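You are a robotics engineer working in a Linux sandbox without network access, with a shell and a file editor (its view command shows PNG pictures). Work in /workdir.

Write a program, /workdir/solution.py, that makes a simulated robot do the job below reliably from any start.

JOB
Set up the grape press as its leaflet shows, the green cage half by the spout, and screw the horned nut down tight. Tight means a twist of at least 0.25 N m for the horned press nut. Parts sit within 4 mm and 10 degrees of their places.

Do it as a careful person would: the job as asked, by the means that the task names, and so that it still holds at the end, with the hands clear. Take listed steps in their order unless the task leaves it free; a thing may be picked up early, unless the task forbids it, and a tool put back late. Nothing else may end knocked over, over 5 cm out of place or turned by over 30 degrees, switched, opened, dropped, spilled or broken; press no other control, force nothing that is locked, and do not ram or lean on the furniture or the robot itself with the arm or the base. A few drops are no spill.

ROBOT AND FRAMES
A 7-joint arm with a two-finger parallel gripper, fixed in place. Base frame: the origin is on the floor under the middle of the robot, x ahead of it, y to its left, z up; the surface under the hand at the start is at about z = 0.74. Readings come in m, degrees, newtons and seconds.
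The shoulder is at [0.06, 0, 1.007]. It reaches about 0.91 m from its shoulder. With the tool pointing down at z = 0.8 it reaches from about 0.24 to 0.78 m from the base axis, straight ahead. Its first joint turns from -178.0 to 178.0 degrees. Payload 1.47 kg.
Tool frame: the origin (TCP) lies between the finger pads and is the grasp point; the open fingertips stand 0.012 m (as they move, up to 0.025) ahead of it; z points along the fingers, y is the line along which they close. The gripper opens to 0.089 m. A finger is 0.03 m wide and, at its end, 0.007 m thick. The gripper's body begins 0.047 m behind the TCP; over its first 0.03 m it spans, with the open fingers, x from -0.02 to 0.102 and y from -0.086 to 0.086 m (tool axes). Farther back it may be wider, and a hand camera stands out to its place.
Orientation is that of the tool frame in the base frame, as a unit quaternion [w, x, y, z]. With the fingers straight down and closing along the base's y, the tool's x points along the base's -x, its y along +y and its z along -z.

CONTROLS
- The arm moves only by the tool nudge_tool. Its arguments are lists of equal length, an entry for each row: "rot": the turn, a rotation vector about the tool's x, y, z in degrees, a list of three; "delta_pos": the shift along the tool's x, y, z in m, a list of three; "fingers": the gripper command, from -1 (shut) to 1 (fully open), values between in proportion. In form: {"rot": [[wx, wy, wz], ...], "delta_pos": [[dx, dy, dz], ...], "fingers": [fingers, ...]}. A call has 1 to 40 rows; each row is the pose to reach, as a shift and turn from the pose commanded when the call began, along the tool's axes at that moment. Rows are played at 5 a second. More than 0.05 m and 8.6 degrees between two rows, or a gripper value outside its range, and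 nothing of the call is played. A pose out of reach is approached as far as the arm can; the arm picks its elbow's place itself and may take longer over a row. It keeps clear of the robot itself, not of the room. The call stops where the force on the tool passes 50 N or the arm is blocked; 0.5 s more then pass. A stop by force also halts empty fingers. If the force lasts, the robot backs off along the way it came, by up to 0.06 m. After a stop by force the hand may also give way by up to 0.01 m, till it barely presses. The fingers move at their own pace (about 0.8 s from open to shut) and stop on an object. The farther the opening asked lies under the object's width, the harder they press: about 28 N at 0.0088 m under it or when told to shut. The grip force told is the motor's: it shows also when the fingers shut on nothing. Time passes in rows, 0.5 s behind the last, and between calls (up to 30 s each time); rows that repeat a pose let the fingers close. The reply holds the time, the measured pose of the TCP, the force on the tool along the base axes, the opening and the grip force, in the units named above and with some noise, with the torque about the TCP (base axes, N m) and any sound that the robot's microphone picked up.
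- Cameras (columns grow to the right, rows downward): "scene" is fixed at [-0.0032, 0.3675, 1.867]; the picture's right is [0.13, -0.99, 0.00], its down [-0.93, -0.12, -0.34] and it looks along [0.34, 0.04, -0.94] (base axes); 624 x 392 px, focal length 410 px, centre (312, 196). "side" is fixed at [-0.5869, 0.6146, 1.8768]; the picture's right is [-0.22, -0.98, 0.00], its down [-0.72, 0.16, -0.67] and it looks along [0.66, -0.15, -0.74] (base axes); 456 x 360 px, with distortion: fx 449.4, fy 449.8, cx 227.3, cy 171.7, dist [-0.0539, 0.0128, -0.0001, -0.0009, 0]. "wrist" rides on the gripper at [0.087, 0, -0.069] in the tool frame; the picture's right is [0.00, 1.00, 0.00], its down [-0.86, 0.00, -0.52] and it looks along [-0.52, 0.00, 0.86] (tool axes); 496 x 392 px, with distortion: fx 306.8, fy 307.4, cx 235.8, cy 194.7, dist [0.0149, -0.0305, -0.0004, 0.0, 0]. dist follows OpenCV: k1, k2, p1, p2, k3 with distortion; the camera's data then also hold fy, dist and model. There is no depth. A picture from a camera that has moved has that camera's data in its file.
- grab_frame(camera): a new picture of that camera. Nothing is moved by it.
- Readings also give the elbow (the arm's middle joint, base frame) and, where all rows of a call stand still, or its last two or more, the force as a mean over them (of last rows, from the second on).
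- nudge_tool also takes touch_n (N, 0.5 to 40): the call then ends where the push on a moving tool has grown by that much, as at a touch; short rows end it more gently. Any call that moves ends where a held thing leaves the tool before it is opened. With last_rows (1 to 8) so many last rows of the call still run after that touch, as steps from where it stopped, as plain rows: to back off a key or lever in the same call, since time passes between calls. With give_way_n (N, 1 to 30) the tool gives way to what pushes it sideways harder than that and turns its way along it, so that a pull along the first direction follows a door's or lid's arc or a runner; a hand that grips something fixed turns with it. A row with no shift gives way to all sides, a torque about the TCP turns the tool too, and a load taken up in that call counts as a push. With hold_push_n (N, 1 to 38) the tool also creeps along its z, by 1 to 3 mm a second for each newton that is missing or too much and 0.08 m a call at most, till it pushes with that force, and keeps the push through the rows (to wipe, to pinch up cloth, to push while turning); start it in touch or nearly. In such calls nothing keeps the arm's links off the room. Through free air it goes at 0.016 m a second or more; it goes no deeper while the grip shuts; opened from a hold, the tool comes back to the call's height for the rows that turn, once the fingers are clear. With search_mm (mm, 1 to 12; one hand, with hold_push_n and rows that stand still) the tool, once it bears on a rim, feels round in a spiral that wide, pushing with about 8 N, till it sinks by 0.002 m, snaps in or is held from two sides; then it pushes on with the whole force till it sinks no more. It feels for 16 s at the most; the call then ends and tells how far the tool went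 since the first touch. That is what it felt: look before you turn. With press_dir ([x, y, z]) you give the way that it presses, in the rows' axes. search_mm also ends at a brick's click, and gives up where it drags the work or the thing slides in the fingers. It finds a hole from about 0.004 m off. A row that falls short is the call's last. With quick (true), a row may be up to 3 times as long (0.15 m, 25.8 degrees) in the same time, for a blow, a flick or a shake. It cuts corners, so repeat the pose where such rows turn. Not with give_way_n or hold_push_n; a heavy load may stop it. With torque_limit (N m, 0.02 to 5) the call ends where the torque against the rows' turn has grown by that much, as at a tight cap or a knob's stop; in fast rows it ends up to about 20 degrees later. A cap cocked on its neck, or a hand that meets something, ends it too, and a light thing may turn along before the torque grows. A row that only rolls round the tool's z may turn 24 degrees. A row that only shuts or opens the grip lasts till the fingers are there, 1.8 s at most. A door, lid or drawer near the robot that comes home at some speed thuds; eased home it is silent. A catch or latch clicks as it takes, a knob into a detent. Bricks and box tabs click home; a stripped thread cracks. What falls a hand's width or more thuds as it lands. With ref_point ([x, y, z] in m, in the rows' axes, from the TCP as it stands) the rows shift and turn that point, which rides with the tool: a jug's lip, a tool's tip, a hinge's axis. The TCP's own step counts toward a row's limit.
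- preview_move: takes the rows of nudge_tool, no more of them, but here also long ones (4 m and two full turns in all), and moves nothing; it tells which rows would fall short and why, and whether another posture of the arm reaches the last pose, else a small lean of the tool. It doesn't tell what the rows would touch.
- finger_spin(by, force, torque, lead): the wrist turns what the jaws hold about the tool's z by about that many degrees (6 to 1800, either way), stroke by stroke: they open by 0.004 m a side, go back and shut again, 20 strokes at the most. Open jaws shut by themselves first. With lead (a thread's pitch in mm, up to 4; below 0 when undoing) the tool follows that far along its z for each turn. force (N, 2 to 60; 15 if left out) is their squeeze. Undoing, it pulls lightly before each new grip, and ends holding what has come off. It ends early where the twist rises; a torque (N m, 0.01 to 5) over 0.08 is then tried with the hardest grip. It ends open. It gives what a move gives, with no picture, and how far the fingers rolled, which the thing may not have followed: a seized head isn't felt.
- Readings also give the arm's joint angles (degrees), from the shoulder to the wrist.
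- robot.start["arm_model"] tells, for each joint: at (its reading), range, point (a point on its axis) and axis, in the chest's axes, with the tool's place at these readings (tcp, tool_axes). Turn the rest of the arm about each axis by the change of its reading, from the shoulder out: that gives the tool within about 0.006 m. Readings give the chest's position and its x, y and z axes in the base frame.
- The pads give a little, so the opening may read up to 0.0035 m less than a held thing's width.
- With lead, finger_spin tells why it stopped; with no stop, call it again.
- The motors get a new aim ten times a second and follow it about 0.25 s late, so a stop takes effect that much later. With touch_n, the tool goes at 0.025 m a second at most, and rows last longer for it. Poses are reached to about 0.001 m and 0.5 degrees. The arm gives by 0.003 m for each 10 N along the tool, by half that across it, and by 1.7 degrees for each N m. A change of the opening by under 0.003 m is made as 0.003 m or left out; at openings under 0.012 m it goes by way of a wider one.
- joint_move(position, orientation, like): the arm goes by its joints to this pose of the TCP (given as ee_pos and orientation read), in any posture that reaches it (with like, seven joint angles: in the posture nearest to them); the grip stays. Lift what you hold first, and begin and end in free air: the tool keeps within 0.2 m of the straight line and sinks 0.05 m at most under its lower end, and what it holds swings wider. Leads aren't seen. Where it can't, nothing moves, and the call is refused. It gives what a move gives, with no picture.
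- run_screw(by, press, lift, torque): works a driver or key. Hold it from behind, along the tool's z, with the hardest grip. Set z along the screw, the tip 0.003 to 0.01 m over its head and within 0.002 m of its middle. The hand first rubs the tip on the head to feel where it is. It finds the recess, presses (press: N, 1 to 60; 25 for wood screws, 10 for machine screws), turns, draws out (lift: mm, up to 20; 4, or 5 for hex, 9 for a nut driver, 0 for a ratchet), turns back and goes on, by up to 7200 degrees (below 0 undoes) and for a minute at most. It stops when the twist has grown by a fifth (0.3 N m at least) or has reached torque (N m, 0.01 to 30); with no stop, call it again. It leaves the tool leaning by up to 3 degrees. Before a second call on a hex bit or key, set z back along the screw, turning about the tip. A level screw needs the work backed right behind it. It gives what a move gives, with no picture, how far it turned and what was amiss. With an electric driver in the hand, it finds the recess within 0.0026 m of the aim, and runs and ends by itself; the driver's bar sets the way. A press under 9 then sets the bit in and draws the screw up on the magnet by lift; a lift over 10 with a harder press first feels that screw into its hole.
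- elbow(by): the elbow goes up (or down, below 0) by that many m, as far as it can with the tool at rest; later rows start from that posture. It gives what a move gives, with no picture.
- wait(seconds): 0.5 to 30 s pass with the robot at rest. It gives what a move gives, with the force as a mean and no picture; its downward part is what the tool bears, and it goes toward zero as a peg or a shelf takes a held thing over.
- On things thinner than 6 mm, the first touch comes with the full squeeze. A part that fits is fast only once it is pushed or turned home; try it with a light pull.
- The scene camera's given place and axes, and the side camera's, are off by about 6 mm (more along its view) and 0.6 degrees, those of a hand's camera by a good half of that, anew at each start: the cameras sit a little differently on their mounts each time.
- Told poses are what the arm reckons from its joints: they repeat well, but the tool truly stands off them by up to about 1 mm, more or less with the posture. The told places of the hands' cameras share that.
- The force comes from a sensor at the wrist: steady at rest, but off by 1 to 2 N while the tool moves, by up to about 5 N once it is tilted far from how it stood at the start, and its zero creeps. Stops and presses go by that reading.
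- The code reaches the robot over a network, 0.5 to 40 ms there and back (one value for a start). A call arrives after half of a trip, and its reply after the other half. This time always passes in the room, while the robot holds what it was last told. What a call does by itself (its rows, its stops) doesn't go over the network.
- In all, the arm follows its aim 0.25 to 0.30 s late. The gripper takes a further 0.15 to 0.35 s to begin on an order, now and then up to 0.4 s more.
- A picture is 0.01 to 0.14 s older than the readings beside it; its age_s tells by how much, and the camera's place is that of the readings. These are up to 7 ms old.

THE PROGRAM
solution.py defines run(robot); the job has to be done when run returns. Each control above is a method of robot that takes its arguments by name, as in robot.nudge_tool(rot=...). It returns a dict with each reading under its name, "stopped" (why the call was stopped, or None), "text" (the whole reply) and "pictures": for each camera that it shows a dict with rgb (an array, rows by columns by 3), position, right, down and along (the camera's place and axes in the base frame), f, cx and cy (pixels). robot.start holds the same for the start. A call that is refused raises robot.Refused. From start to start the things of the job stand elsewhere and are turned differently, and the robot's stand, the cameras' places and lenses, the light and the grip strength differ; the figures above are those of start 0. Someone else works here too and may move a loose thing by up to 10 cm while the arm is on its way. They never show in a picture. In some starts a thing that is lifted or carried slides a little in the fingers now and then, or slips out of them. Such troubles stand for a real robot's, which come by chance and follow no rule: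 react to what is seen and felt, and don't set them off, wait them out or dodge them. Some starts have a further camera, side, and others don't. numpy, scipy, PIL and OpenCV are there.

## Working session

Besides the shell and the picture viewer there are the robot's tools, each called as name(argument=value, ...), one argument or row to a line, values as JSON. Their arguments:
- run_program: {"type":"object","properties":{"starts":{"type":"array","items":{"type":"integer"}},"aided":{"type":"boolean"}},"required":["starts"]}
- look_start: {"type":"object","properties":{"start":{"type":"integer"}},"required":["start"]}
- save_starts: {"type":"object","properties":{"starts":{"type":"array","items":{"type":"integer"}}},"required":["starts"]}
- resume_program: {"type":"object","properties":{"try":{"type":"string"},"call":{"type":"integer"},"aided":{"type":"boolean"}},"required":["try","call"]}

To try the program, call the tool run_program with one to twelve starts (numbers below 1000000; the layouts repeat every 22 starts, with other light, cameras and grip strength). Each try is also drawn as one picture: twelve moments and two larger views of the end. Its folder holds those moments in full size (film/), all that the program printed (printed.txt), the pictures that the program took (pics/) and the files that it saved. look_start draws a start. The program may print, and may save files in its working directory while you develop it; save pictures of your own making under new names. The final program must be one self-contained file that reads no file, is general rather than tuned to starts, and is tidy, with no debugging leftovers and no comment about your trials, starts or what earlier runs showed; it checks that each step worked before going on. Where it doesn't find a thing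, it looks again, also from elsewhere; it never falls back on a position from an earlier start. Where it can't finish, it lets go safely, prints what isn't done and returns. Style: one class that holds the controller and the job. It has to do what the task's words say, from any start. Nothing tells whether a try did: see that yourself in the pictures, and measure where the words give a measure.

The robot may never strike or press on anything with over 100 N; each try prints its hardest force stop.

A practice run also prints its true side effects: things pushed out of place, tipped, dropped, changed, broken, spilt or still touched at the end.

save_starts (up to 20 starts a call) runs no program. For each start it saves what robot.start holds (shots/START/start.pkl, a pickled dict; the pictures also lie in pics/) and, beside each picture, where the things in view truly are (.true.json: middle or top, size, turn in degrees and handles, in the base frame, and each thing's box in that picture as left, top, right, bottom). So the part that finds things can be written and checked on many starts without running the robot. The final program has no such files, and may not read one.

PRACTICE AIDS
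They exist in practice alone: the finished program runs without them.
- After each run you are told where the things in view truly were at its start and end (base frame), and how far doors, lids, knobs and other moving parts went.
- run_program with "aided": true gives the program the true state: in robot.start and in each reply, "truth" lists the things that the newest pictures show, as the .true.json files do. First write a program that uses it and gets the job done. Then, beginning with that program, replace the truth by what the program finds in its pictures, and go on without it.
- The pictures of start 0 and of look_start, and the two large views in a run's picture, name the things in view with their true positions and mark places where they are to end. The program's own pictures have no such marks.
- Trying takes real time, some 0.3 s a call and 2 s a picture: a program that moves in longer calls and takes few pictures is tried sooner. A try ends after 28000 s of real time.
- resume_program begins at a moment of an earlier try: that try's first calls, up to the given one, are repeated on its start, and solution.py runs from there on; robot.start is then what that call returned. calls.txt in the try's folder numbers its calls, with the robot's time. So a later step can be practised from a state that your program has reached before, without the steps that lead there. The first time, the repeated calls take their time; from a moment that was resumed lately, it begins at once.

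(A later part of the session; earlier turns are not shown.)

```bash
cd /workdir; ls; wc src/*.py; cat src/a_geometry.py
```

```text
D7.npy
ba.py
build.py
core.py
delta7.npy
dims.py
dims2.py
dims3.py
dims4.py
exp.py
explore_hand.py
geo.py
hand.py
leaf.py
lg.sh
lib_explore.py
m7.py
off.py
pics
runs
sheet.py
shots
sm.py
solution.py
src
start0
t1.py
t2.py
t3.py
t4.py
t5.py
v
x1.py
x2.py
x3.py
  382  2206 15203 src/a_geometry.py
  133   901  6607 src/b_vision.py
  139   998  7435 src/c_find.py
   71   536  3577 src/d_plan.py
  531  3150 26955 src/e_job.py
   89   614  4968 src/t_survey.py
  119   783  6806 src/z_dev.py
 1464  9188 71551 total
"""Sets up the grape press as its leaflet shows and screws the horned nut down tight.

Every part is known by a small model of its edges. The wrist camera finds the parts, and the
models are fitted to its pictures before each grasp, in the hand and after each placing.
Models are written in mm, poses are 4 x 4 matrices in m, and angles are in degrees.
"""
from functools import lru_cache
from types import SimpleNamespace as Bag

import cv2
import numpy as np
from numpy.linalg import inv, norm
from scipy.ndimage import maximum_filter1d
from scipy.spatial import ConvexHull
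from scipy.spatial.transform import Rotation

MM = 0.001


# ---------------------------------------------------------------- poses

def frame(x=0.0, y=0.0, z=0.0, yaw=0.0, pitch=0.0, roll=0.0):
    """A pose from a place in mm and three angles."""
    pose = np.eye(4)
    pose[:3, :3] = Rotation.from_euler("ZYX", [yaw, pitch, roll], degrees=True).as_matrix()
    pose[:3, 3] = np.array([x, y, z]) * MM
    return pose


def twist(x):
    """A pose from a shift in mm and a rotation vector."""
    pose = np.eye(4)
    pose[:3, :3] = cv2.Rodrigues(np.radians(x[3:6]))[0]
    pose[:3, 3] = np.asarray(x[:3]) * MM
    return pose


def untwist(pose):
    return np.r_[pose[:3, 3] / MM, Rotation.from_matrix(pose[:3, :3]).as_rotvec(degrees=True)]


def shifted(pose, by):
    """The pose moved along the base axes by so many mm."""
    return frame(*by) @ pose


def raised(pose, mm):
    return shifted(pose, (0, 0, mm))


def downward(x, y, z, yaw=0.0, lean=0.0):
    """A tool pose pointing down, its camera toward yaw, its wrist leaning to the camera's side."""
    return frame(x, y, z, yaw, lean, 180)


def apply(pose, points):
    return np.asarray(points) @ pose[:3, :3].T + pose[:3, 3]


def level(pose, about):
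    """The pose set upright by a turn about one of its own places, which is given as a pose."""
    upright = frame(yaw=heading(pose[:, 0]))
    upright[:3, 3] = apply(pose, about[:3, 3]) - apply(upright, about[:3, 3])
    return upright


def unit(v):
    return v / (norm(v, axis=-1, keepdims=True) + 1e-12)


def between(p, q, spacing):
    return np.linspace(p, q, int(norm(q - p) / spacing) + 2)


def heading(v):
    return np.degrees(np.arctan2(v[1], v[0]))


def wrap(angle, period=360):
    return (angle + period / 2) % period - period / 2


def polar(r, angles, z=0.0, at=(0, 0)):
    a = np.radians(np.atleast_1d(angles))
    return np.c_[at[0] + r * np.cos(a), at[1] + r * np.sin(a), np.full(len(a), z)]


# ---------------------------------------------------------------- models
# A model is a list of pieces. An "edge" piece holds samples of [point, direction, radius]; a
# radius makes the sample the outline of a round body. A "solid" piece is a convex body.

def line(p, q, r=0.0):
    p, q = np.array(p, float), np.array(q, float)
    n = max(3, round(norm(q - p) / 3))
    points = np.linspace(p, q, 2 * n + 1)[1::2]
    return [("edge", np.c_[points, np.tile(unit(q - p), (n, 1)), np.full(n, r)])]


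def path(*points):
    return [piece for p, q in zip(points, points[1:]) for piece in line(p, q)]


def arc(r, z, at=(0, 0), span=(0, 360)):
    turn = span[1] - span[0]
    n = round(max(r * np.radians(turn) / 3, turn / 22))
    a = np.linspace(*span, 2 * n + 1)[1::2]
    return [("edge", np.c_[polar(r, a, z, at), polar(1, a + 90), np.zeros(n)])]


def rod(p, q, r):
    return line(p, q, r) + line(p, q, -r)


def solid(points):
    return [("solid", np.array(points, float))]


def ball(centre, r):
    axes = polar(1, np.arange(0, 360, 30))
    body = np.r_[axes, axes[:, [0, 2, 1]], axes[:, [2, 0, 1]]] * r + centre
    return [("edge", np.c_[np.tile(centre, (12, 1)), axes, np.full(12, r)])] + solid(body)


def column(r, z0, z1, at=(0, 0), span=(0, 360)):
    a = np.linspace(*span, 25)
    return solid(np.r_[polar(r, a, z0, at), polar(r, a, z1, at)])


def drum(r, z0, z1, at=(0, 0)):
    return arc(r, z0, at) + arc(r, z1, at) + rod((*at, z0), (*at, z1), r) + column(r, z0, z1, at)


def corners(x, y, z, yaw=0.0):
    ring = [(x[0], y[0]), (x[1], y[0]), (x[1], y[1]), (x[0], y[1])]
    return apply(frame(yaw=yaw), [(*corner, height) for height in z for corner in ring])


def slab(x, y, z, yaw=0.0):
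    return solid(corners(x, y, z, yaw))


def box(x, y, z, yaw=0.0):
    c = corners(x, y, z, yaw)
    posts = [piece for p, q in zip(c[:4], c[4:]) for piece in line(p, q)]
    return path(*c[:4], c[0]) + path(*c[4:], c[4]) + posts + solid(c)


def surface(body, spacing):
    """Points spread over the faces of a convex body."""
    faces = body.points[ConvexHull(body.points).simplices]
    return np.vstack([between(a, end, spacing) for a, b, c in faces for end in between(b, c, spacing)])


def thinned(points, cell):
    return points[np.sort(np.unique(points // cell, axis=0, return_index=True)[1])]


def shape(pieces):
    """Turns pieces into edge samples, convex bodies and points all over them, in m."""
    edges = np.vstack([a for kind, a in pieces if kind == "edge"] + [np.zeros((0, 7))])
    bodies = []
    for points in (a * MM for kind, a in pieces if kind == "solid"):
        planes = np.unique(ConvexHull(points).equations.round(6), axis=0)
        middle = (points.min(0) + points.max(0)) / 2
        bodies.append(Bag(points=points, planes=planes, middle=middle,
                          radius=norm(points - middle, axis=1).max()))
    edges = edges * [MM, MM, MM, 1, 1, 1, MM]
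    points = thinned(np.vstack([edges[:, :3], *(surface(body, 9 * MM) for body in bodies)]), 3 * MM)
    return Bag(edges=edges, bodies=bodies, points=points, middle=(points.min(0) + points.max(0)) / 2)


FLOOR, SPINDLE_TOP = 36.2, 182


def press_model():
    """The base: the origin is on the table under the spindle, x points to the spout."""
    top = 51.3
    m = arc(106, top, span=(11.4, 348.6)) + arc(100.7, top, span=(7.7, 352.3))
    m += arc(98.8, FLOOR, span=(7.7, 352.3)) + column(105, 31.5, FLOOR)
    for a in range(18, 350, 12):
        m += slab((101, 105.7), (-11, 11), (31.5, top), a)
    for s in (1, -1):
        rim = [(104, 20.9), (140, 20.9), (140, 13.4), (120.6, 13.4), (120.6, 17.7), (115.5, 17.7),
               (115.5, 13.4), (100, 13.4)]
        m += path(*[(x, s * y, top) for x, y in rim])
        m += path((104, s * 13.4, FLOOR), (140, s * 13.4, FLOOR), (140, s * 13.4, top))
        m += path((104, s * 20.9, 32), (140, s * 20.9, 32), (140, s * 20.9, top))
        m += slab((100, 140), (s * 13.4, s * 20.9), (32, top))
    m += line((140, -13.4, FLOOR), (140, 13.4, FLOOR)) + line((140, -20.9, 32), (140, 20.9, 32))
    m += slab((100, 140), (-20.9, 20.9), (32, FLOOR))
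    m += arc(5.4, SPINDLE_TOP) + rod((0, 0, FLOOR), (0, 0, SPINDLE_TOP - 3), 7.7)
    m += column(7.7, FLOOR, SPINDLE_TOP)
    for foot in polar(106, (60, 180, 300)):
        m += arc(16.8, 5, foot[:2]) + column(16.8, 0, 5, foot[:2])
    return m


def board_model():
    """The origin is the middle of the notch, x points to the knob."""
    m = column(68, 0, 14, span=(-89, 89))
    for z in (0, 14):
        m += arc(68, z, span=(-89, 89)) + arc(14, z, span=(-86, 86))
        m += line((1, 14, z), (1, 68, z)) + line((1, -14, z), (1, -68, z))
    m += line((1, 68, 0), (1, 68, 14)) + line((1, -68, 0), (1, -68, 14))
    return m + drum(8.8, 26, 33, (42, 0)) + arc(6.5, 14, (42, 0)) + column(6.5, 14, 26, (42, 0))


def cage_model(lug):
    """The origin is on the cage's axis, x points to the middle of the wall."""
    m = []
    for k in range(10):
        c = corners((72, 80), (-10, 10), (0, 82), (k - 4.5) * 18)
        m += path(*c[4:], c[4]) + line(c[1], c[2]) + line(c[0], c[3]) + solid(c)
        for i in {0: (0, 1), 9: (2, 3)}.get(k, ()):
            m += line(c[i], c[i + 4])
    for z in (12, 24, 60, 72):
        m += arc(82.4, z, span=(-80, 80))
    for y in (96, -96):
        m += drum(8, lug, lug + 20, (0, y)) + arc(3.7, lug + 20, (0, y))
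    return m


def nut_model():
    m = drum(19, 3, 20.4) + arc(16, 23.4) + arc(8.35, 23.4) + column(16, 0, 23.4)
    for s in (1, -1):
        m += rod((s * 19, 0, 13.4), (s * 32, 0, 13.4), 5.4) + ball((s * 47, 0, 31.5), 7.7)
        m += rod((s * 38, 0, 16), (s * 42, 0, 22), 5.4) + slab((s * 19, s * 42), (-4, 4), (9, 18))
    return m


def pin_model():
    m = arc(6.5, 77) + rod((0, 0, 66), (0, 0, 75), 8) + column(8, 66, 76)
    m += arc(6.5, 46.6) + rod((0, 0, 46.6), (0, 0, 62), 6.5) + column(6.5, 46.6, 66)
    return m + rod((0, 0, 3), (0, 0, 46.6), 3) + column(3, 0, 46.6)


SHAPES = {name: shape(model) for name, model in dict(
    press=press_model(),
    rack=box((-67, 67), (-24, 24), (0, 30)),
    strainer=box((-2.9, 2.9), (-16.2, 16.2), (28, 39)) + box((-1.55, 1.55), (-17, 17), (0, 28)),
    sleeve=drum(12, 0, 60) + arc(8.5, 60),
    board=board_model(),
    block=box((-49.85, 49.85), (-11.85, 11.85), (0, 24)),
    black=cage_model(23),
    green=cage_model(45),
    pin=pin_model(),
    plate=(box((-42, 42), (-24, 24), (0, 9)) + arc(21, 9) + arc(18, 20) + arc(8.9, 20)
           + column(18, 9, 20)),
    ring=drum(17.7, 0, 9) + arc(8.6, 9),
    nut=nut_model(),
).items()}


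# ---------------------------------------------------------------- the hand

CAMERA = frame(86.6, 0, -69.8, pitch=-31.17) @ frame(yaw=90)
OPEN = 88.9
OPEN_FINGERS = shape([piece for s in (1, -1) for piece in (
    line((-14.2, s * 44.45, 7), (-14.2, s * 44.45, -17))
    + line((-10, s * 44.45, 10.2), (11, s * 44.45, 10.2))
    + path(*[(14, s * y, 11.6) for y in (47, 48, 49, 50)])
    + line((16, s * 51.5, 7), (16, s * 51.5, -5)))])


def fingertip(opening):
    """How far the fingertips stand ahead of the TCP at this opening, in mm."""
    return np.sqrt(55 ** 2 - (opening / 2 - 9) ** 2) - 29.9


@lru_cache(maxsize=None)
def hand_shape(opening):
    """The gripper and its camera in the tool frame, with points spread over their faces."""
    h, t = opening / 2, fingertip(opening)
    elbow = (52 + 0.76 * h, -37 - 0.7 * h)
    m = []
    for s in (1, -1):
        for half, section in (
                (15.7, [(h, t), (h + 7, t), (h + 7, t - 42), (h, t - 42)]),
                (8.5, [(h + 7, t - 9), (h + 13, t - 9), (h + 13, t - 42), (h + 7, t - 42)]),
                (14.5, [(h, t - 42), (h + 14, t - 40), elbow, (45, -90), (12, -75)])):
            m += solid([(x, s * y, z) for x in (-half, half) for y, z in section])
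    fingers = shape(m)
    m += solid(np.r_[corners((-22, 31), (-51, 51), [-44]), corners((-39, 39), (-47, 47), [-150])])
    m += slab((-59, -30), (-19, 19), (-119, -78)) + slab((70, 108), (-23, 23), (-99, -63))
    m += slab((30, 80), (-12, 12), (-125, -77)) + slab((-45, 45), (-45, 45), (-230, -150))
    tips = [body.points for body in fingers.bodies] + [surface(body, 4 * MM) for body in fingers.bodies]
    points = np.vstack([*tips, shape(m).points])
    return Bag(fingers=fingers, points=thinned(points, np.where(points[:, 2:] > -20 * MM, 2.5, 7) * MM))


def gap(points, things, limit=30.0, overhangs=False):
    """How near the points come to the things, in mm (below 0 inside, at most limit).

    The room under a thing counts as taken, as it is for what comes from above, unless
    overhangs is set.
    """
    for thing in things:
        normals_of = thing.pose[:3, :3].T
        for body in thing.shape.bodies:
            middle = apply(thing.pose, body.middle)
            near = points[norm(points[:, :2] - middle[:2], axis=1) < body.radius + max(limit, 0) * MM]
            if len(near):
                normals = body.planes[:, :3] @ normals_of
                distance = (near - thing.pose[:3, 3]) @ normals.T + body.planes[:, 3]
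                sides = overhangs | (normals[:, 2] > -0.7)
                limit = min(limit, distance[:, sides].max(1).min() / MM)
    return limit


def relief(things, middle, cell=3 * MM, size=440):
    """Gives a function that tells the height of what stands under points, or within 6 mm of them."""
    low = middle[:2] - cell * size / 2
    heights = np.full((size, size), middle[2], np.float32)
    for thing, body in ((thing, body) for thing in things for body in thing.shape.bodies):
        points, mask = apply(thing.pose, body.points), np.zeros((size, size), np.uint8)
        rim = ((points[:, :2] - low) / cell)[:, ::-1].round().astype(np.int32)
        i, j = np.nonzero(cv2.fillConvexPoly(mask, cv2.convexHull(rim), 1))
        normals = body.planes[:, :3] @ thing.pose[:3, :3].T
        up = normals[:, 2] > 0.2
        under = np.c_[np.c_[i, j] * cell + low, np.zeros(len(i))] - thing.pose[:3, 3]
        tops = -(under @ normals[up].T + body.planes[up, 3]) / normals[up, 2]
        heights[i, j] = np.maximum(heights[i, j], tops.min(1, initial=points[:, 2].max()))
    heights = cv2.dilate(heights, cv2.getStructuringElement(cv2.MORPH_ELLIPSE, (5, 5)))

    def height(points):
        cells = np.clip(((points[..., :2] - low) / cell).round().astype(int), 0, size - 1)
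        return heights[cells[..., 0], cells[..., 1]]

    return height


# ---------------------------------------------------------------- the arm

def arm_from(start):
    model, chest = start["arm_model"], np.array(start["chest position"])
    tool = np.eye(4)
    tool[:3, :3] = Rotation.from_matrix(np.transpose(model["tool_axes"])).as_matrix()
    tool[:3, 3] = chest + model["tcp"]
    return Bag(at=np.array(model["at"]), limits=np.array(model["range"]), tool=tool,
               points=chest + model["point"], axes=unit(np.array(model["axis"])), known={})


def bearing(arm, place):
    return heading(place - arm.points[0])


def posture(arm, pose):
    """The joint angles, with the elbow up, that reach the pose with some reserve; else None."""
    key = (pose.round(4) + 0.0).tobytes()
    if key not in arm.known:
        arm.known[key] = solve_posture(arm, pose)
    return arm.known[key]


def forward(arm, angles):
    """The tool's pose at these joint angles, and a point and the axis of each joint."""
    chain, joints = np.eye(4), []
    for point, axis, turn in zip(arm.points, arm.axes, angles - arm.at):
        joints.append((apply(chain, point), chain[:3, :3] @ axis))
        joint = twist(np.r_[0, 0, 0, axis * turn])
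        joint[:3, 3] = point - joint[:3, :3] @ point
        chain = chain @ joint
    return chain @ arm.tool, np.array(joints)


def solve_posture(arm, pose):
    facing = bearing(arm, pose[:3, 3])
    angles = np.array([facing, 10, 0, 80, 0, 90, wrap(facing - heading(pose[:3, 0]))])
    free = [0, 1, 3, 4, 5, 6]
    for _ in range(15):
        now, joints = forward(arm, angles)
        error = np.r_[pose[:3, 3] - now[:3, 3],
                      Rotation.from_matrix(pose[:3, :3] @ now[:3, :3].T).as_rotvec()]
        if norm(error) < 1e-4:
            angles[6] = wrap(angles[6])
            inside = (angles > arm.limits[:, 0] + 5) & (angles < arm.limits[:, 1] - 5)
            return angles if inside.all() and 30 < angles[3] < 163 and angles[5] > 12 else None
        points, axes = joints[free].transpose(1, 0, 2)
        slopes = np.c_[np.cross(axes, now[:3, 3] - points), axes].T
        step = np.degrees(np.linalg.solve(slopes.T @ slopes + 1e-6 * np.eye(6), slopes.T @ error))
        angles[free] += step * min(1, 25 / abs(step).max())
    return None
```

```bash
cd /workdir; cat src/b_vision.py src/c_find.py
```

```text
# ---------------------------------------------------------------- pictures

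def make_view(picture, tcp=None, opening=None):
    """Prepares a picture; for the wrist camera, the TCP's place and the opening come with it."""
    rgb = cv2.GaussianBlur(picture["rgb"].astype(np.float32), (0, 0), 0.7)
    mix = np.array([[0.3, 0.5, 0.2], [0.8, -0.8, 0], [0.35, 0.35, -0.7]], np.float32)
    pose, tool = np.eye(4), None
    axes = np.c_[picture["right"], picture["down"], picture["along"]]
    pose[:3, :3] = Rotation.from_matrix(axes).as_matrix()
    pose[:3, 3] = picture["position"]
    if tcp is not None:
        tool = pose @ inv(CAMERA)
        tool[:3, 3] = tcp
    return Bag(rgb=rgb, tone=rgb @ mix.T, pose=pose, tool=tool, opening=opening,
               focal=np.array([picture["f"], picture.get("fy", picture["f"])]),
               centre=np.array([picture["cx"], picture["cy"]]),
               dist=picture.get("dist", np.zeros(5)))


def project(view, points):
    """Pixels of points that are given in the camera's frame."""
    x, y = np.clip(points[:, :2] / np.maximum(points[:, 2:], 0.01), -3, 3).T
    k1, k2, p1, p2, k3 = view.dist
    s = np.minimum(x * x + y * y, 1.5)
    gain = 1 + s * (k1 + s * (k2 + s * k3))
    return np.c_[x * gain + 2 * p1 * x * y + p2 * (s + 2 * x * x),
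                 y * gain + 2 * p2 * x * y + p1 * (s + 2 * y * y)] * view.focal + view.centre


def sample(image, pixels):
    pixels = pixels.astype(np.float32)
    return cv2.remap(image, pixels[..., 0], pixels[..., 1], cv2.INTER_LINEAR,
                     borderMode=cv2.BORDER_REPLICATE)


def outline(edges, pose):
    """Points and directions of a model's edges as a camera sees them; pose is in its frame."""
    points, along = apply(pose, edges[:, :3]), edges[:, 3:6] @ pose[:3, :3].T
    return points + edges[:, 6:] * unit(np.cross(along, points)), along


def hidden(points, model, pose, skin=0.4 * MM):
    """Which points lie behind the model; points and pose are in the camera's frame."""
    back = inv(pose)
    eye, points = back[:3, 3], apply(back, points)
    rays, out = unit(points - eye), np.zeros(len(points), bool)
    for body in model.bodies:
        to_body = body.middle - eye
        i = np.flatnonzero(~out & (to_body @ to_body - (rays @ to_body) ** 2 < body.radius ** 2))
        if len(i):
            near = points[i] @ body.planes[:, :3].T + body.planes[:, 3] + skin
            far = body.planes[:, :3] @ eye + body.planes[:, 3] + skin
            t = near / (near - far + 1e-12)
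            enter = np.where(near > 0, np.where(far > 0, 2.0, t), 0.0).max(1)
            leave = np.where((near <= 0) & (far > 0), t, 1.0).min(1)
            out[i] = enter < leave
    return out


def in_sight(view, points, covers=()):
    """Which points (camera frame) show in the picture, past the fingers and (model, pose) covers."""
    pixels, size = project(view, points), np.array(view.rgb.shape[1::-1])
    ok = (points[:, 2] > 0.03) & (pixels > 4).all(1) & (pixels < size - 5).all(1)
    if view.tool is not None:
        fingers = hand_shape(round(view.opening)).fingers
        ok[ok] = ~hidden(points[ok], fingers, inv(view.pose) @ view.tool, -1.2 * MM)
    for model, pose in covers:
        ok[ok] = ~hidden(points[ok], model, pose)
    return ok


def visible_edges(view, model, pose, covers):
    points, along = outline(model.edges, pose)
    broadside = norm(np.cross(along, unit(points)), axis=1) > 0.15
    return model.edges[broadside & in_sight(view, points, [(model, pose), *covers])]


def search_edges(view, edges, pose, reach):
    """Looks across each model edge, up to reach pixels, for the nearest clear edge of the picture."""
    points, along = outline(edges, pose)
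    pixels = project(view, points)
    along = unit(project(view, points + along * 1e-4) - pixels)
    normal = along[:, ::-1] * [1, -1]
    steps = np.arange(-reach - 1.0, reach + 1.1, 0.5)
    across = pixels[:, None] + steps[None, :, None] * normal[:, None]
    tone = sum(sample(view.tone, across + k * along[:, None]) for k in (-1.2, 0, 1.2)) / 3
    slope = norm(tone[:, 2:] - tone[:, :-2], axis=2)
    left, mid, right, steps = slope[:, :-2], slope[:, 1:-1], slope[:, 2:], steps[2:-2]
    clarity = np.where((mid >= left) & (mid > right), mid ** 2 / (mid ** 2 + 25), 0)
    best = (clarity * mid ** 0.25 * np.exp(-1.5 * (steps / reach) ** 2)).argmax(1)
    pick = np.arange(len(pixels)), best
    peak = np.clip((right - left)[pick] / ((2 * mid - left - right)[pick] + 1e-6), -1, 1)
    return pixels, normal, steps[best] + 0.25 * peak, clarity[pick]


def fit_edges(sights, poses, spread, reaches=(6, 4, 3, 2, 2)):
    """Finds the parameters x for which the models' edges lie on the edges of the pictures.

    sights lists (view, model, covers), poses(x) gives each model's pose in its camera, and
    spread tells how far from zero each parameter is expected. The result holds x and, for each
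    sight, the number of edge samples in view and the share of them that the picture supports.
    """
    spread = np.maximum(np.asarray(spread, float), 1e-6)
    x = np.zeros(len(spread))
    support = np.zeros(len(sights))
    for reach in reaches:
        now = poses(x)
        edges = [visible_edges(view, model, pose, covers)
                 for (view, model, covers), pose in zip(sights, now)]
        count = np.array([len(e) for e in edges])
        used = np.flatnonzero(count)
        if count.sum() < 8:
            return Bag(x=x, count=count, support=support * 0, mean=0.0)
        found = [search_edges(sights[i][0], edges[i], now[i], reach) for i in used]
        pixels, normal, offset, clarity = (np.concatenate(a) for a in zip(*found))

        def across(moved):
            parts = [project(sights[i][0], outline(edges[i], moved[i])[0]) for i in used]
            return ((np.vstack(parts) - pixels) * normal).sum(1)

        slopes = np.array([across(poses(x + d / 100)) * 100 if d.max() > 1e-5 else offset * 0
                           for d in np.diag(spread)]).T
        step = np.zeros(len(x))
        for scale in reach * np.array([1.0, 0.5, 0.3, 0.2, 0.2]):
            weight = clarity / (1 + ((offset - slopes @ step) / scale) ** 2) ** 2
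            step = np.linalg.solve((slopes.T * weight) @ slopes + np.eye(len(x)),
                                   slopes.T @ (weight * offset) - x / spread)
        x = x + step * spread
    agree = clarity * (abs(offset - slopes @ step) < 0.9)
    support[used] = [a.mean() for a in np.split(agree, np.cumsum(count[used])[:-1])]
    return Bag(x=x, count=count, support=support, mean=float(agree.mean()))


# ---------------------------------------------------------------- finding parts

def kind(count, colour, face, period, proof, foot=0):
    """count: how many there are; face: the height of the face that shows from above;
    period: the turn after which it looks the same (0 if round); proof: the least sum of
    likeness and edge support that counts as found; foot: its height over the table."""
    return Bag(count=count, colour=colour, face=face, period=period, proof=proof, foot=foot)


KINDS = dict(press=kind(1, "red", 46, 360, 1.9), green=kind(1, "wood", 82, 360, 1.3),
             black=kind(1, "wood", 82, 360, 1.3), board=kind(2, "wood", 14, 360, 1.75),
             block=kind(6, "wood", 24, 180, 2.05), rack=kind(1, "wood", 30, 180, 2.0),
             plate=kind(1, "red", 13, 180, 1.7), nut=kind(1, "dark", 22, 180, 1.5),
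             strainer=kind(1, "shiny", 39, 180, 1.8, foot=16), pin=kind(2, "shiny", 77, 0, 1.8),
             ring=kind(1, "shiny", 9, 0, 1.9), sleeve=kind(1, "hollow", 60, 0, 1.7))
CELL = 2 * MM


def colour_map(view, name):
    """How well each pixel has the named colour (0 to 1), judged against the table's own."""
    r, g, b = np.log(view.rgb + 8).transpose(2, 0, 1)
    layers = np.array([r - b, r - 2 * g + b, (r + g + b) / 3])
    upper = layers[:, :len(r) * 5 // 8].reshape(3, -1)
    table = np.median(upper[:, upper[0] <= np.percentile(upper[0], 35)], axis=1)
    warm, red, light = layers - table[:, None, None]

    def ramp(values, low, high):
        return np.clip((values - low) / (high - low), 0, 1)

    return dict(red=lambda: ramp(red, 0.2, 0.35),
                wood=lambda: ramp(warm, 0.3, 0.5) * ramp(red, 0.42, 0.27),
                green=lambda: ramp(red, -0.15, -0.3) * ramp(light, 0.2, 0),
                shiny=lambda: np.maximum(ramp(red, -0.2, -0.33), ramp(light, 0.25, 0.42)),
                dark=lambda: ramp(light, -0.15, -0.4) * ramp(warm, 0.6, 0.4),
                white=lambda: ramp(light, 0.3, 0.4) * ramp(warm, 0.6, 0.5),
                hollow=lambda: ramp(light, -0.5, -1.0))[name]().astype(np.float32)


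def mosaic(views, colour, height):
    """Lays the views flat on a level plane. The layers are the colour and the edges' direction."""
    feet = [view.pose[:3, 3] + view.pose[:3, 2] * (height - view.pose[2, 3]) / view.pose[2, 2]
            for view in views]
    extent = [min(0.9, 0.85 * norm(foot - view.pose[:3, 3])) for foot, view in zip(feet, views)]
    low = np.min([foot[:2] - e for foot, e in zip(feet, extent)], axis=0)
    high = np.max([foot[:2] + e for foot, e in zip(feet, extent)], axis=0)
    total = np.zeros((*((high - low) / CELL + 2).astype(int), 4), np.float32)
    for view, foot, e in zip(views, feet, extent):
        (i, j), n = ((foot[:2] - e - low) / CELL).astype(int), int(2 * e / CELL)
        grid = np.stack(np.mgrid[i:i + n, j:j + n], axis=2).reshape(-1, 2) * CELL + low
        points = apply(inv(view.pose), np.c_[grid, np.full(len(grid), height)])
        pixels = project(view, points).reshape(n, n, 2)
        steepness = (view.pose[2, 3] - height) / norm(points, axis=1)
        weight = (in_sight(view, points) * steepness ** 6).reshape(n, n, 1)
        dx, dy = np.gradient(sample(view.tone, pixels), axis=(0, 1))
        energy = (dx * dx + dy * dy).sum(2) + 30
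        layers = [sample(colour_map(view, colour), pixels), (dx * dx - dy * dy).sum(2) / energy,
                  2 * (dx * dy).sum(2) / energy, np.ones((n, n))]
        total[i:i + n, j:j + n] += np.dstack(layers) * weight
    return total[..., :3] / (total[..., 3:] + 0.002), low


@lru_cache(maxsize=None)
def template(name, yaw):
    """What the mosaic looks like round a part that stands at this yaw."""
    model, face, turn = SHAPES[name], KINDS[name].face * MM, frame(yaw=yaw)
    half = int(norm(model.points[:, :2], axis=1).max() / CELL) + 6
    inside = np.zeros((2 * half + 1, 2 * half + 1), np.uint8)
    for body in model.bodies:
        if -0.012 < body.points[:, 2].max() - face < 0.018:
            rim = apply(turn, body.points)[:, 1::-1] / CELL + half
            cv2.fillConvexPoly(inside, cv2.convexHull((rim * 16).astype(np.int32)), 1, shift=4)
    core = cv2.erode(inside, np.ones((2, 2) if name == "nut" else (3, 3), np.uint8))
    around = cv2.dilate(inside, np.ones((9, 9), np.uint8)) - cv2.dilate(inside, np.ones((3, 3), np.uint8))
    layers = np.zeros((*inside.shape, 3), np.float32)
    layers[..., 0] = core / core.sum() - 0.7 * around / around.sum()
    above = frame(z=-5000) @ turn
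    points, along = outline(model.edges, above)
    keep = (abs(points[:, 2] + 5 - face) < 0.0095) & (abs(along[:, 2]) < 0.5)
    keep[keep] = ~hidden(points[keep], model, above)
    angle = 2 * np.arctan2(along[keep, 1], along[keep, 0])
    i, j = (points[keep, :2] / CELL + half).round().astype(int).T
    np.add.at(layers[..., 1:], (i, j), -np.c_[np.cos(angle), np.sin(angle)] / keep.sum())
    return layers


def candidates(name, views, table, most):
    """The places where the views look most like this part, as (score, pose), the best first."""
    part = KINDS[name]
    layers, low = mosaic(views, part.colour, table + (part.foot + part.face) * MM)
    yaws = np.arange(0, part.period, 5) if part.period else [0]
    half = len(template(name, 0)) // 2
    layers = np.pad(layers, ((half, half), (half, half), (0, 0)))
    best, turned = -np.inf, 0
    for yaw in yaws:
        score = cv2.matchTemplate(layers, template(name, yaw), cv2.TM_CCORR)
        best, turned = np.maximum(best, score), np.where(score > best, yaw, turned)
    found = []
    for _ in range(most):
        i, j = np.unravel_index(best.argmax(), best.shape)
        x, y = (low + np.array([i, j]) * CELL) / MM
        found.append((float(best[i, j]), frame(x, y, table / MM + part.foot, turned[i, j])))
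        best[max(0, i - 8):i + 9, max(0, j - 8):j + 9] = -1
    return found


def fit_part(name, pose, views, others, spread, reaches=(5, 4, 3, 2, 2)):
    """Refines a part's pose in the views; others are the things that may hide it."""
    backs = [inv(view.pose) for view in views]
    sights = [(view, SHAPES[name], [(o.shape, back @ o.pose) for o in others])
              for view, back in zip(views, backs)]
    fit = fit_edges(sights, lambda x: [back @ pose @ twist(x) for back in backs], spread, reaches)
    fit.pose = pose @ twist(fit.x)
    return fit


def greenness(pose, views):
    """How green the places are where the green cage half has its lugs."""
    lugs = np.vstack([polar(6, range(0, 360, 45), 65, (0, y)) for y in (96, -96)]) * MM
    values = [[0.0]]
    for view in views:
        points = apply(inv(view.pose) @ pose, lugs)
        colours = sample(colour_map(view, "green"), project(view, points)[None])[0]
        values.append(colours[in_sight(view, points)])
    return np.concatenate(values).mean()


def leaflet_shape(views, press):
    """A body round the white sheet that leans away behind the press, in the press's frame."""
    layers, low = mosaic(views, "white", press[2, 3])
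    white = cv2.morphologyEx((layers[..., 0] > 0.6).astype(np.uint8), cv2.MORPH_OPEN, np.ones((5, 5)))
    cells = np.argwhere(white) * CELL + low
    foot = apply(inv(press), np.c_[cells, np.full(len(cells), press[2, 3])]) / MM
    foot = foot[foot[:, 0] < -125]
    if len(foot) < 200:
        return None
    foot = foot[ConvexHull(foot[:, :2]).vertices]
    return shape(solid(np.r_[foot, foot + (-120, 0, 270)]))
```

```bash
cd /workdir; cat src/d_plan.py; cat src/z_dev.py; cat x3.py; cat build.py exp.py lg.sh sm.py
```

```text
# ---------------------------------------------------------------- the leaflet's steps and the grips

def step(label, name, x=0.0, y=0.0, z=FLOOR, yaw=0.0, entry=0.0, lobby=(0, 0, 12)):
    """A part's seat in the press's frame. entry: how far above the seat it begins to go in;
    lobby: from where it comes to that point (x leads away from the spindle)."""
    away = heading((x, y)) if x or y else yaw
    return Bag(label=label, name=name, seat=frame(x, y, z, yaw), entry=entry,
               lobby=apply(frame(yaw=away), lobby) + (0, 0, entry))


BOARD_TOP = FLOOR + 14
PLATE_SEAT = BOARD_TOP + 3 * 24
NUT_SEAT = PLATE_SEAT + 29
STEPS = [
    step("strainer in the spout", "strainer", x=118.05, entry=15),
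    step("sleeve on the spindle", "sleeve", entry=SPINDLE_TOP - FLOOR),
    step("back board", "board", yaw=180, lobby=(14, 0, 24)),
    step("front board", "board", lobby=(14, 0, 24)),
    *[step(f"block of layer {layer + 1}", "block", *polar(27, side + 90 * layer)[0, :2],
           z=BOARD_TOP + 24 * layer, yaw=90 * layer, lobby=(10, 0, 14))
      for layer in range(3) for side in (90, 270)],
    step("black cage half", "black", yaw=180, lobby=(8, 0, 28)),
    step("green cage half", "green", lobby=(12, 0, 28)),
    step("first pin", "pin", y=96, z=FLOOR + 18.4, entry=46.6),
    step("second pin", "pin", y=-96, z=FLOOR + 18.4, entry=46.6),
    step("pressure plate", "plate", z=PLATE_SEAT, yaw=90, entry=SPINDLE_TOP - PLATE_SEAT),
    step("thrust ring", "ring", z=PLATE_SEAT + 20, entry=SPINDLE_TOP - PLATE_SEAT - 20),
    step("horned nut", "nut", z=SPINDLE_TOP),
]


def grip(point, width, yaw, depth, lean=0.0, side=0.0, cost=0.0):
    """A way to hold a part: its point lies between the pads, depth behind their ends and side
    toward the camera. tool and pads are poses in the part's frame."""
    pads = downward(*point, yaw, lean)
    return Bag(tool=pads @ frame(-side, 0, depth - fingertip(width)), pads=pads, width=width,
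               cost=cost + abs(lean) / 30)


def grips(name):
    """The ways to hold this part, each with a cost."""
    around, both = range(0, 360, 15), (0, 180)
    if name == "strainer":
        return [grip((0, 0, 33), 8, yaw + 90, 15) for yaw in both]
    if name == "sleeve":
        return [grip((0, 0, 50), 24, yaw, 9, lean, -4) for yaw in around for lean in (28, 33)]
    if name == "board":
        return [grip((42, 0, 29.5), 17.6, yaw, 13 - abs(lean) / 6, lean, cost=abs(wrap(yaw)) / 90)
                for yaw in around for lean in (8, 16, -10, -20, -30, -38)]
    if name == "block":
        return [grip((*polar(out, yaw)[0, :2], 20), 24, yaw, depth - 4, lean, cost=(19 - depth) / 5)
                for yaw in both for depth in (19, 14, 11, 8)
                for out, lean in ((40, 0), (35, 8), (29, 16), (40, -15), (-40, 0), (0, 0), (0, -20))]
    if name in ("green", "black"):
        return [grip((*polar(76.5, a)[0, :2], 72), 11, a + 90 + yaw, 12, lean, cost=abs(a) / 18)
                for a in (0, 9, -9, 27, -27, 45, -45) for yaw in both
                for lean in (0, -15, 15, -30, 30)]
    if name == "pin":
        return [grip((0, 0, 71), 16, yaw, 17, side=side) for yaw in around for side in (5, -5)]
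    if name == "plate":
        return [grip((0, 0, 5), 48, yaw, 3.5) for yaw in both]
    if name == "ring":
        return [grip((0, 0, 5), 36, yaw, 3.5) for yaw in around]
    return [grip((0, 0, 12), 38, yaw, 9.5) for yaw in both]


def turns(name):
    """The turns about its own axis that leave a part looking the same."""
    return range(0, 360, KINDS[name].period or 15)


# ======== development wrapper (not part of the final program) ========
import pickle, time, os, traceback
np.set_printoptions(suppress=True, linewidth=200, precision=2)
_log = open('log.txt', 'w')
def log(*a): print(*a, file=_log, flush=True)
_fit_edges = fit_edges
FITS = []; VERBOSE = False
def fit_edges(sights, poses, spread, reaches=(6, 4, 3, 2, 2)):
    f = _fit_edges(sights, poses, spread, reaches)
    FITS.append((sights, poses(f.x), f))
    return f
def _name(model):
    return next((k for k, v in SHAPES.items() if v is model), '?')
def _draw(view, items, f=2):
    im = (255 * (view.raw[..., ::-1] / 255.) ** 0.75).astype(np.uint8)
    im = cv2.resize(im, None, fx=f, fy=f, interpolation=cv2.INTER_CUBIC)
    for s, T, o in items:
        e = visible_edges(view, s, T, o)
        if not len(e): continue
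        uv, n, off, w = search_edges(view, e, T, 2)
        for p, a, b in zip(uv, off, w):
            cv2.circle(im, tuple(int(round(c * 16)) for c in (p + .5) * f - .5), 14, (0, 255, 0) if abs(a) < 0.9 and b > 0.4 else (255, 0, 255), -1, cv2.LINE_AA, 4)
    return im
_make_view = make_view
def make_view(picture, tcp=None, opening=None):
    v = _make_view(picture, tcp, opening); v.raw = picture['rgb']; v.picture = dict(picture); return v

class Dev(PressJob):
    n_calls = 0; n_pic = 0; last_view = None
    def rel(self, T):
        P = self.press.pose if self.press else np.eye(4)
        U = inv(P) @ T
        return '[%.1f %.1f %.1f|%.1f %.1f %.1f]' % (*(U[:3,3]/MM), *Rotation.from_matrix(U[:3,:3]).as_euler('ZYX',degrees=True))
    def call(self, control, **a):
        w0 = self.width
        s = super().call(control, **a)
        self.n_calls += s != 'refused'
        r = self.reading
        opt = {k: v for k, v in a.items() if k not in ('rot', 'delta_pos', 'fingers', 'position', 'orientation', 'like', 'seconds')}
        if (control != 'wait' and (self.fingers < OPEN or control != 'joint_move') and (VERBOSE or norm(r['contact_force']) > 3.5 or abs(self.width - w0) > 1 and self.fingers == 0)) or s:
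            log(f"  {self.n_calls} {control[:5]}{len(a.get('rot',[]))} t{r['time_s']} {self.rel(self.tool)} F{r['contact_force']} w{self.width:.1f}", *[f'{k}={v}' for k, v in opt.items()], ('STOP ' + s[:60]) if s else '')
        return s
    def flush(self):
        v = self.last_view
        if v is not None:
            items = [(m, T, c, f.mean) for sights, poses, f in FITS[-30:] for (w, m, c), T in zip(sights, poses) if w is v]
            items = [a[:3] for a in items if not any(b[0] is a[0] and b[3] > a[3] and norm(b[1][:3,3] - a[1][:3,3]) < .012 for b in items)]
            cv2.imwrite(f'p{self.n_pic:03d}.jpg', _draw(v, items), [1, 88])
        FITS.clear()
    def snap(self):
        self.flush()
        v = super().snap(); self.n_calls += 1; self.n_pic += 1; self.last_view = v
        state = dict(v.picture, tcp=self.reading['ee_pos'], q=self.reading['orientation'], width=self.reading['gripper_width'], mount=self.mount,
                     things=[(t.name, t.pose) for t in self.things], held=self.held and (self.held.name, self.held.in_hand, self.held.way.pads))
        pickle.dump(state, open(f'p{self.n_pic:03d}.pkl', 'wb'))
        log(f'  pic {self.n_pic}')
        return v
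    def state(self):
        return dict(fingers=self.fingers, mount=self.mount, table=self.table, press=self.press, things=self.things, held=self.held, aim=self.aim, area=self.area, n_calls=self.n_calls, n_pic=self.n_pic)

def _wrap(name, quiet=False):
    inner = getattr(PressJob, name)
    def outer(self, *a, **k):
        t = time.process_time(); n = len(FITS)
        if not quiet: log(f'> {name}', *[getattr(x, 'label', getattr(x, 'name', '')) for x in a])
        try:
            r = inner(self, *a, **k)
        except RuntimeError as e:
            log(f'! {name}: {e}'); raise
        REPORT.get(name, lambda *x: None)(self, a, r)
        if time.process_time() - t > 3 and name not in ('fit_in',): log(f'  ({name} took {time.process_time()-t:.1f}s cpu)')
        return r
    setattr(Dev, name, outer)
def _fits(n): return ' | '.join(f'{_name(s[0][1])} {f.mean:.2f} n{f.count.sum()} {f.x[:6]}' for s, p, f in FITS[-n:])
def _things(self):
    for t in self.things: log('   ', t.name, self.rel(t.pose), 'loose' if t.loose else '')
REPORT = dict(
    calibrate=lambda s, a, r: log('  press', s.press.pose[:3, 3] / MM, heading(s.press.pose[:, 0]).round(2), 'mount', untwist(inv(CAMERA) @ s.mount), FITS[-1][2].support),
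    survey=lambda s, a, r: (_things(s), log('  missing', s.missing())),
    plan=lambda s, a, r: log('  plan', r and f'{s.rel(r.pick.thing.pose)} pads {untwist(r.pick.way.pads)[:3]} {Rotation.from_matrix(r.pick.way.pads[:3,:3]).as_euler("ZYX",degrees=True)[:2]} tcp {untwist(r.pick.way.tool)[2]:.1f} open {r.pick.opening} cost {getattr(r,"cost",-1):.1f} seat {s.rel(r.seat)}'),
    inspect=lambda s, a, r: log('  fits', np.array([f.mean for _,_,f in FITS[-6:-1]]), _fits(1), 'inhand', untwist(inv(inv(s.held.way.tool)@s.held.way.pads)@s.held.in_hand@s.held.way.pads).round(1), '-> held', s.rel(s.held.pose)),
    grasp=lambda s, a, r: log('  grasp', _fits(1)),
    carry=lambda s, a, r: None,
    refit=lambda s, a, r: len(a[1]) == 1 and log('  refit', _fits(1), '->', s.rel(r.pose)),
)
for _n in ('calibrate', 'survey', 'plan', 'grasp', 'lift', 'put', 'release', 'fit_in'): _wrap(_n)
for _n in ('inspect', 'refit', 'carry'): _wrap(_n, True)
def _glide(self, goals, *a, **k):
    if len(goals) > 1:
        P = np.array([(inv(self.press.pose) @ g @ self.held.in_hand)[:3, 3] / MM for g in goals]) if self.held else np.zeros((1, 3))
        log('  way', len(goals), ' '.join('%d,%d,%d' % tuple(p) for p in P[np.linspace(0, len(P) - 1, 8).astype(int)]))
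    return PressJob.glide(self, goals, *a, **k)
Dev.glide = _glide

def run(robot):
    job = Dev(robot)
    try:
        if RESUME:
            vars(job).update(pickle.loads(RESUME)); first = FIRST
            if job.area is None: job.area = ConvexHull(np.vstack([apply(t.pose, t.shape.points)[:, :2] for t in job.things if t.name != "leaflet"])).equations
            for t in job.things:
                if t.name in SHAPES: t.shape = SHAPES[t.name]
            if job.held: job.held.shape = SHAPES[job.held.name]
        else:
            job.survey(job.calibrate(*job.find_press())); first = 0
        for k, task in enumerate(STEPS):
            if k < first: continue
            if k >= LAST: break
            log(f'=== step {k} after call {job.n_calls}')
            pickle.dump(job.state(), open(f'state{k}.pk', 'wb'))
            job.fit_in(task)
        log(f'=== step {LAST} after call {job.n_calls}')
        pickle.dump(job.state(), open(f'state{LAST}.pk', 'wb'))
    except RuntimeError as e:
        print('failed:', e)
    finally:
        job.flush()
def experiment(j):
    thing=j.held; thing.shape=SHAPES['nut']
    def show(tag):
        r=j.reading; log('EXP',tag,j.rel(j.tool),r['contact_force'],r['moment'],r['joint angles'][6],round(j.width,1),r['stopped'],[l for l in r['text'].split('\n') if 'sound' in l or 'click' in l or 'went' in l or 'heard' in l])
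    axis=j.inspect()
    j.move(raised(j.aim,-25),1.5,touch_n=3); show('down')
    def turn(by,per,**o):
        n=int(abs(by)/per+.99)
        for f in range(0,n,40):
            a=j.aim
            s=j.play([axis@frame(yaw=-by/n*(k+1))@inv(axis)@a for k in range(min(40,n-f))],**o)
            if s: break
        show(f'turn {by:.0f}'); return s
    for k in range(18):
        z=(j.tool[2,3]-j.table)/MM-26.8
        s=turn(160-j.reading['joint angles'][6],7 if z>151.5 else 3,hold_push_n=4,torque_limit=0.4)
        if s:
            j.call('wait',seconds=1); show('wait')
            turn(20,0.7,torque_limit=0.2)
            j.call('wait',seconds=1); show('wait')
            break
        thing.pose=j.tool@thing.in_hand; j.held=None
        j.set_fingers(52); j.aim=j.tool; low=j.aim
        j.go(raised(low,45),12)
        nut=axis@frame(z=(thing.pose[2,3]-axis[2,3])/MM,yaw=heading((inv(axis)@thing.pose)[:,0]))
        g=nut@frame(yaw=180)@thing.way.tool
        a=j.aim
        j.glide([axis@frame(yaw=y)@inv(axis)@a for y in (60,120)]+[raised(g,45)])
        fit=fit_part('nut',nut,[j.snap()],j.things,[.5,.5,1,0,0,3]); log('EXP fit',fit.mean,fit.x,j.rel(fit.pose))
        g=fit.pose@frame(yaw=180)@thing.way.tool
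        j.go(j.trimmed(g),4,touch_n=5); j.set_fingers(0); show('grip')
        thing.in_hand=inv(j.tool)@fit.pose@frame(yaw=180); j.held=thing
    j.held=None; j.set_fingers(52); show('open'); j.aim=j.tool; j.go(raised(j.aim,70)); j.snap()
"""build.py final | dev [last] | resume RUN first [last]"""
import sys,pickle
src=''.join(open(f'/workdir/src/{n}.py').read() for n in ('a_geometry','b_vision','c_find','d_plan','e_job'))
mode=sys.argv[1]
if mode!='final':
    a=sys.argv[2:]; blob=None; first=0
    if mode=='resume':
        blob=open(f'/workdir/runs/{a[0]}/state{a[1]}.pk','rb').read(); first=int(a[1]); a=a[2:]
        print('resume at call',pickle.loads(blob)['n_calls'])
    src+=open('/workdir/src/z_dev.py').read()+f'\nRESUME={blob!r}\nFIRST={first}\nLAST={int(a[0]) if a else 99}\n'
open('/workdir/solution.py','w').write(src)
"""exp.py RUN step FILE : resume with an experiment function"""
import sys,pickle
src=''.join(open(f'/workdir/src/{n}.py').read() for n in ('a_geometry','b_vision','c_find','d_plan','e_job','z_dev'))
blob=open(f'/workdir/runs/{sys.argv[1]}/state{sys.argv[2]}.pk','rb').read()
print('resume at call',pickle.loads(blob)['n_calls'])
src+=f'\nRESUME={blob!r}\n'+open(sys.argv[3]).read()+'''
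def run(robot):
    job = Dev(robot)
    vars(job).update(pickle.loads(RESUME))
    for t in job.things:
        if t.name in SHAPES: t.shape = SHAPES[t.name]
    try: experiment(job)
    except RuntimeError as e: print('failed:', e)
    finally: job.flush()
'''
open('/workdir/solution.py','w').write(src)
#!/bin/bash
# lg.sh RUN [from-step] [to-step]
awk -v a="=== step ${2:-0} " -v b="=== step ${3:-999} " 'index($0,a)==1{p=1} index($0,b)==1{p=0} p' /workdir/runs/$1/log.txt | grep -v "  pic\|^> \(plan\|lift\|grasp\|release\|put\)" | cut -c1-${W:-190}
"""sm.py RUNNUMBER: compact summary"""
import sys,glob,re
for d in sorted(glob.glob(f'/workdir/runs/{sys.argv[1]}_start*'),key=lambda d:int(d.split('start')[-1])):
    L=open(d+'/log.txt').read().split('\n'); step='-'; out=[]; last=0
    for l in L:
        if l.startswith('=== step'): step=l.split()[2]; last=0
        if l.startswith('> grasp'): last=0
        m=re.search(r'inhand \[(.*?)\]',l)
        if m:
            v=[float(x) for x in m.group(1).split()]
            n=sum(x*x for x in v[:3])**.5
            if abs(n-last)>2.6 or max(map(abs,v[3:]))>4 and not last: out.append(f's{step} slide {v}')
            last=n
        if l.startswith('! ') and not l.startswith('! fit_in') or l.startswith('# '): out.append(f's{step} {l[:110]}')
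        if 'missing' in l and '[]' not in l: out.append(l)
        if l.startswith('  plan') and 'cost -1' in l: out.append(f's{step} staged')
    print(d.split('/')[-1],'last step',step,'|','; '.join(out))
```

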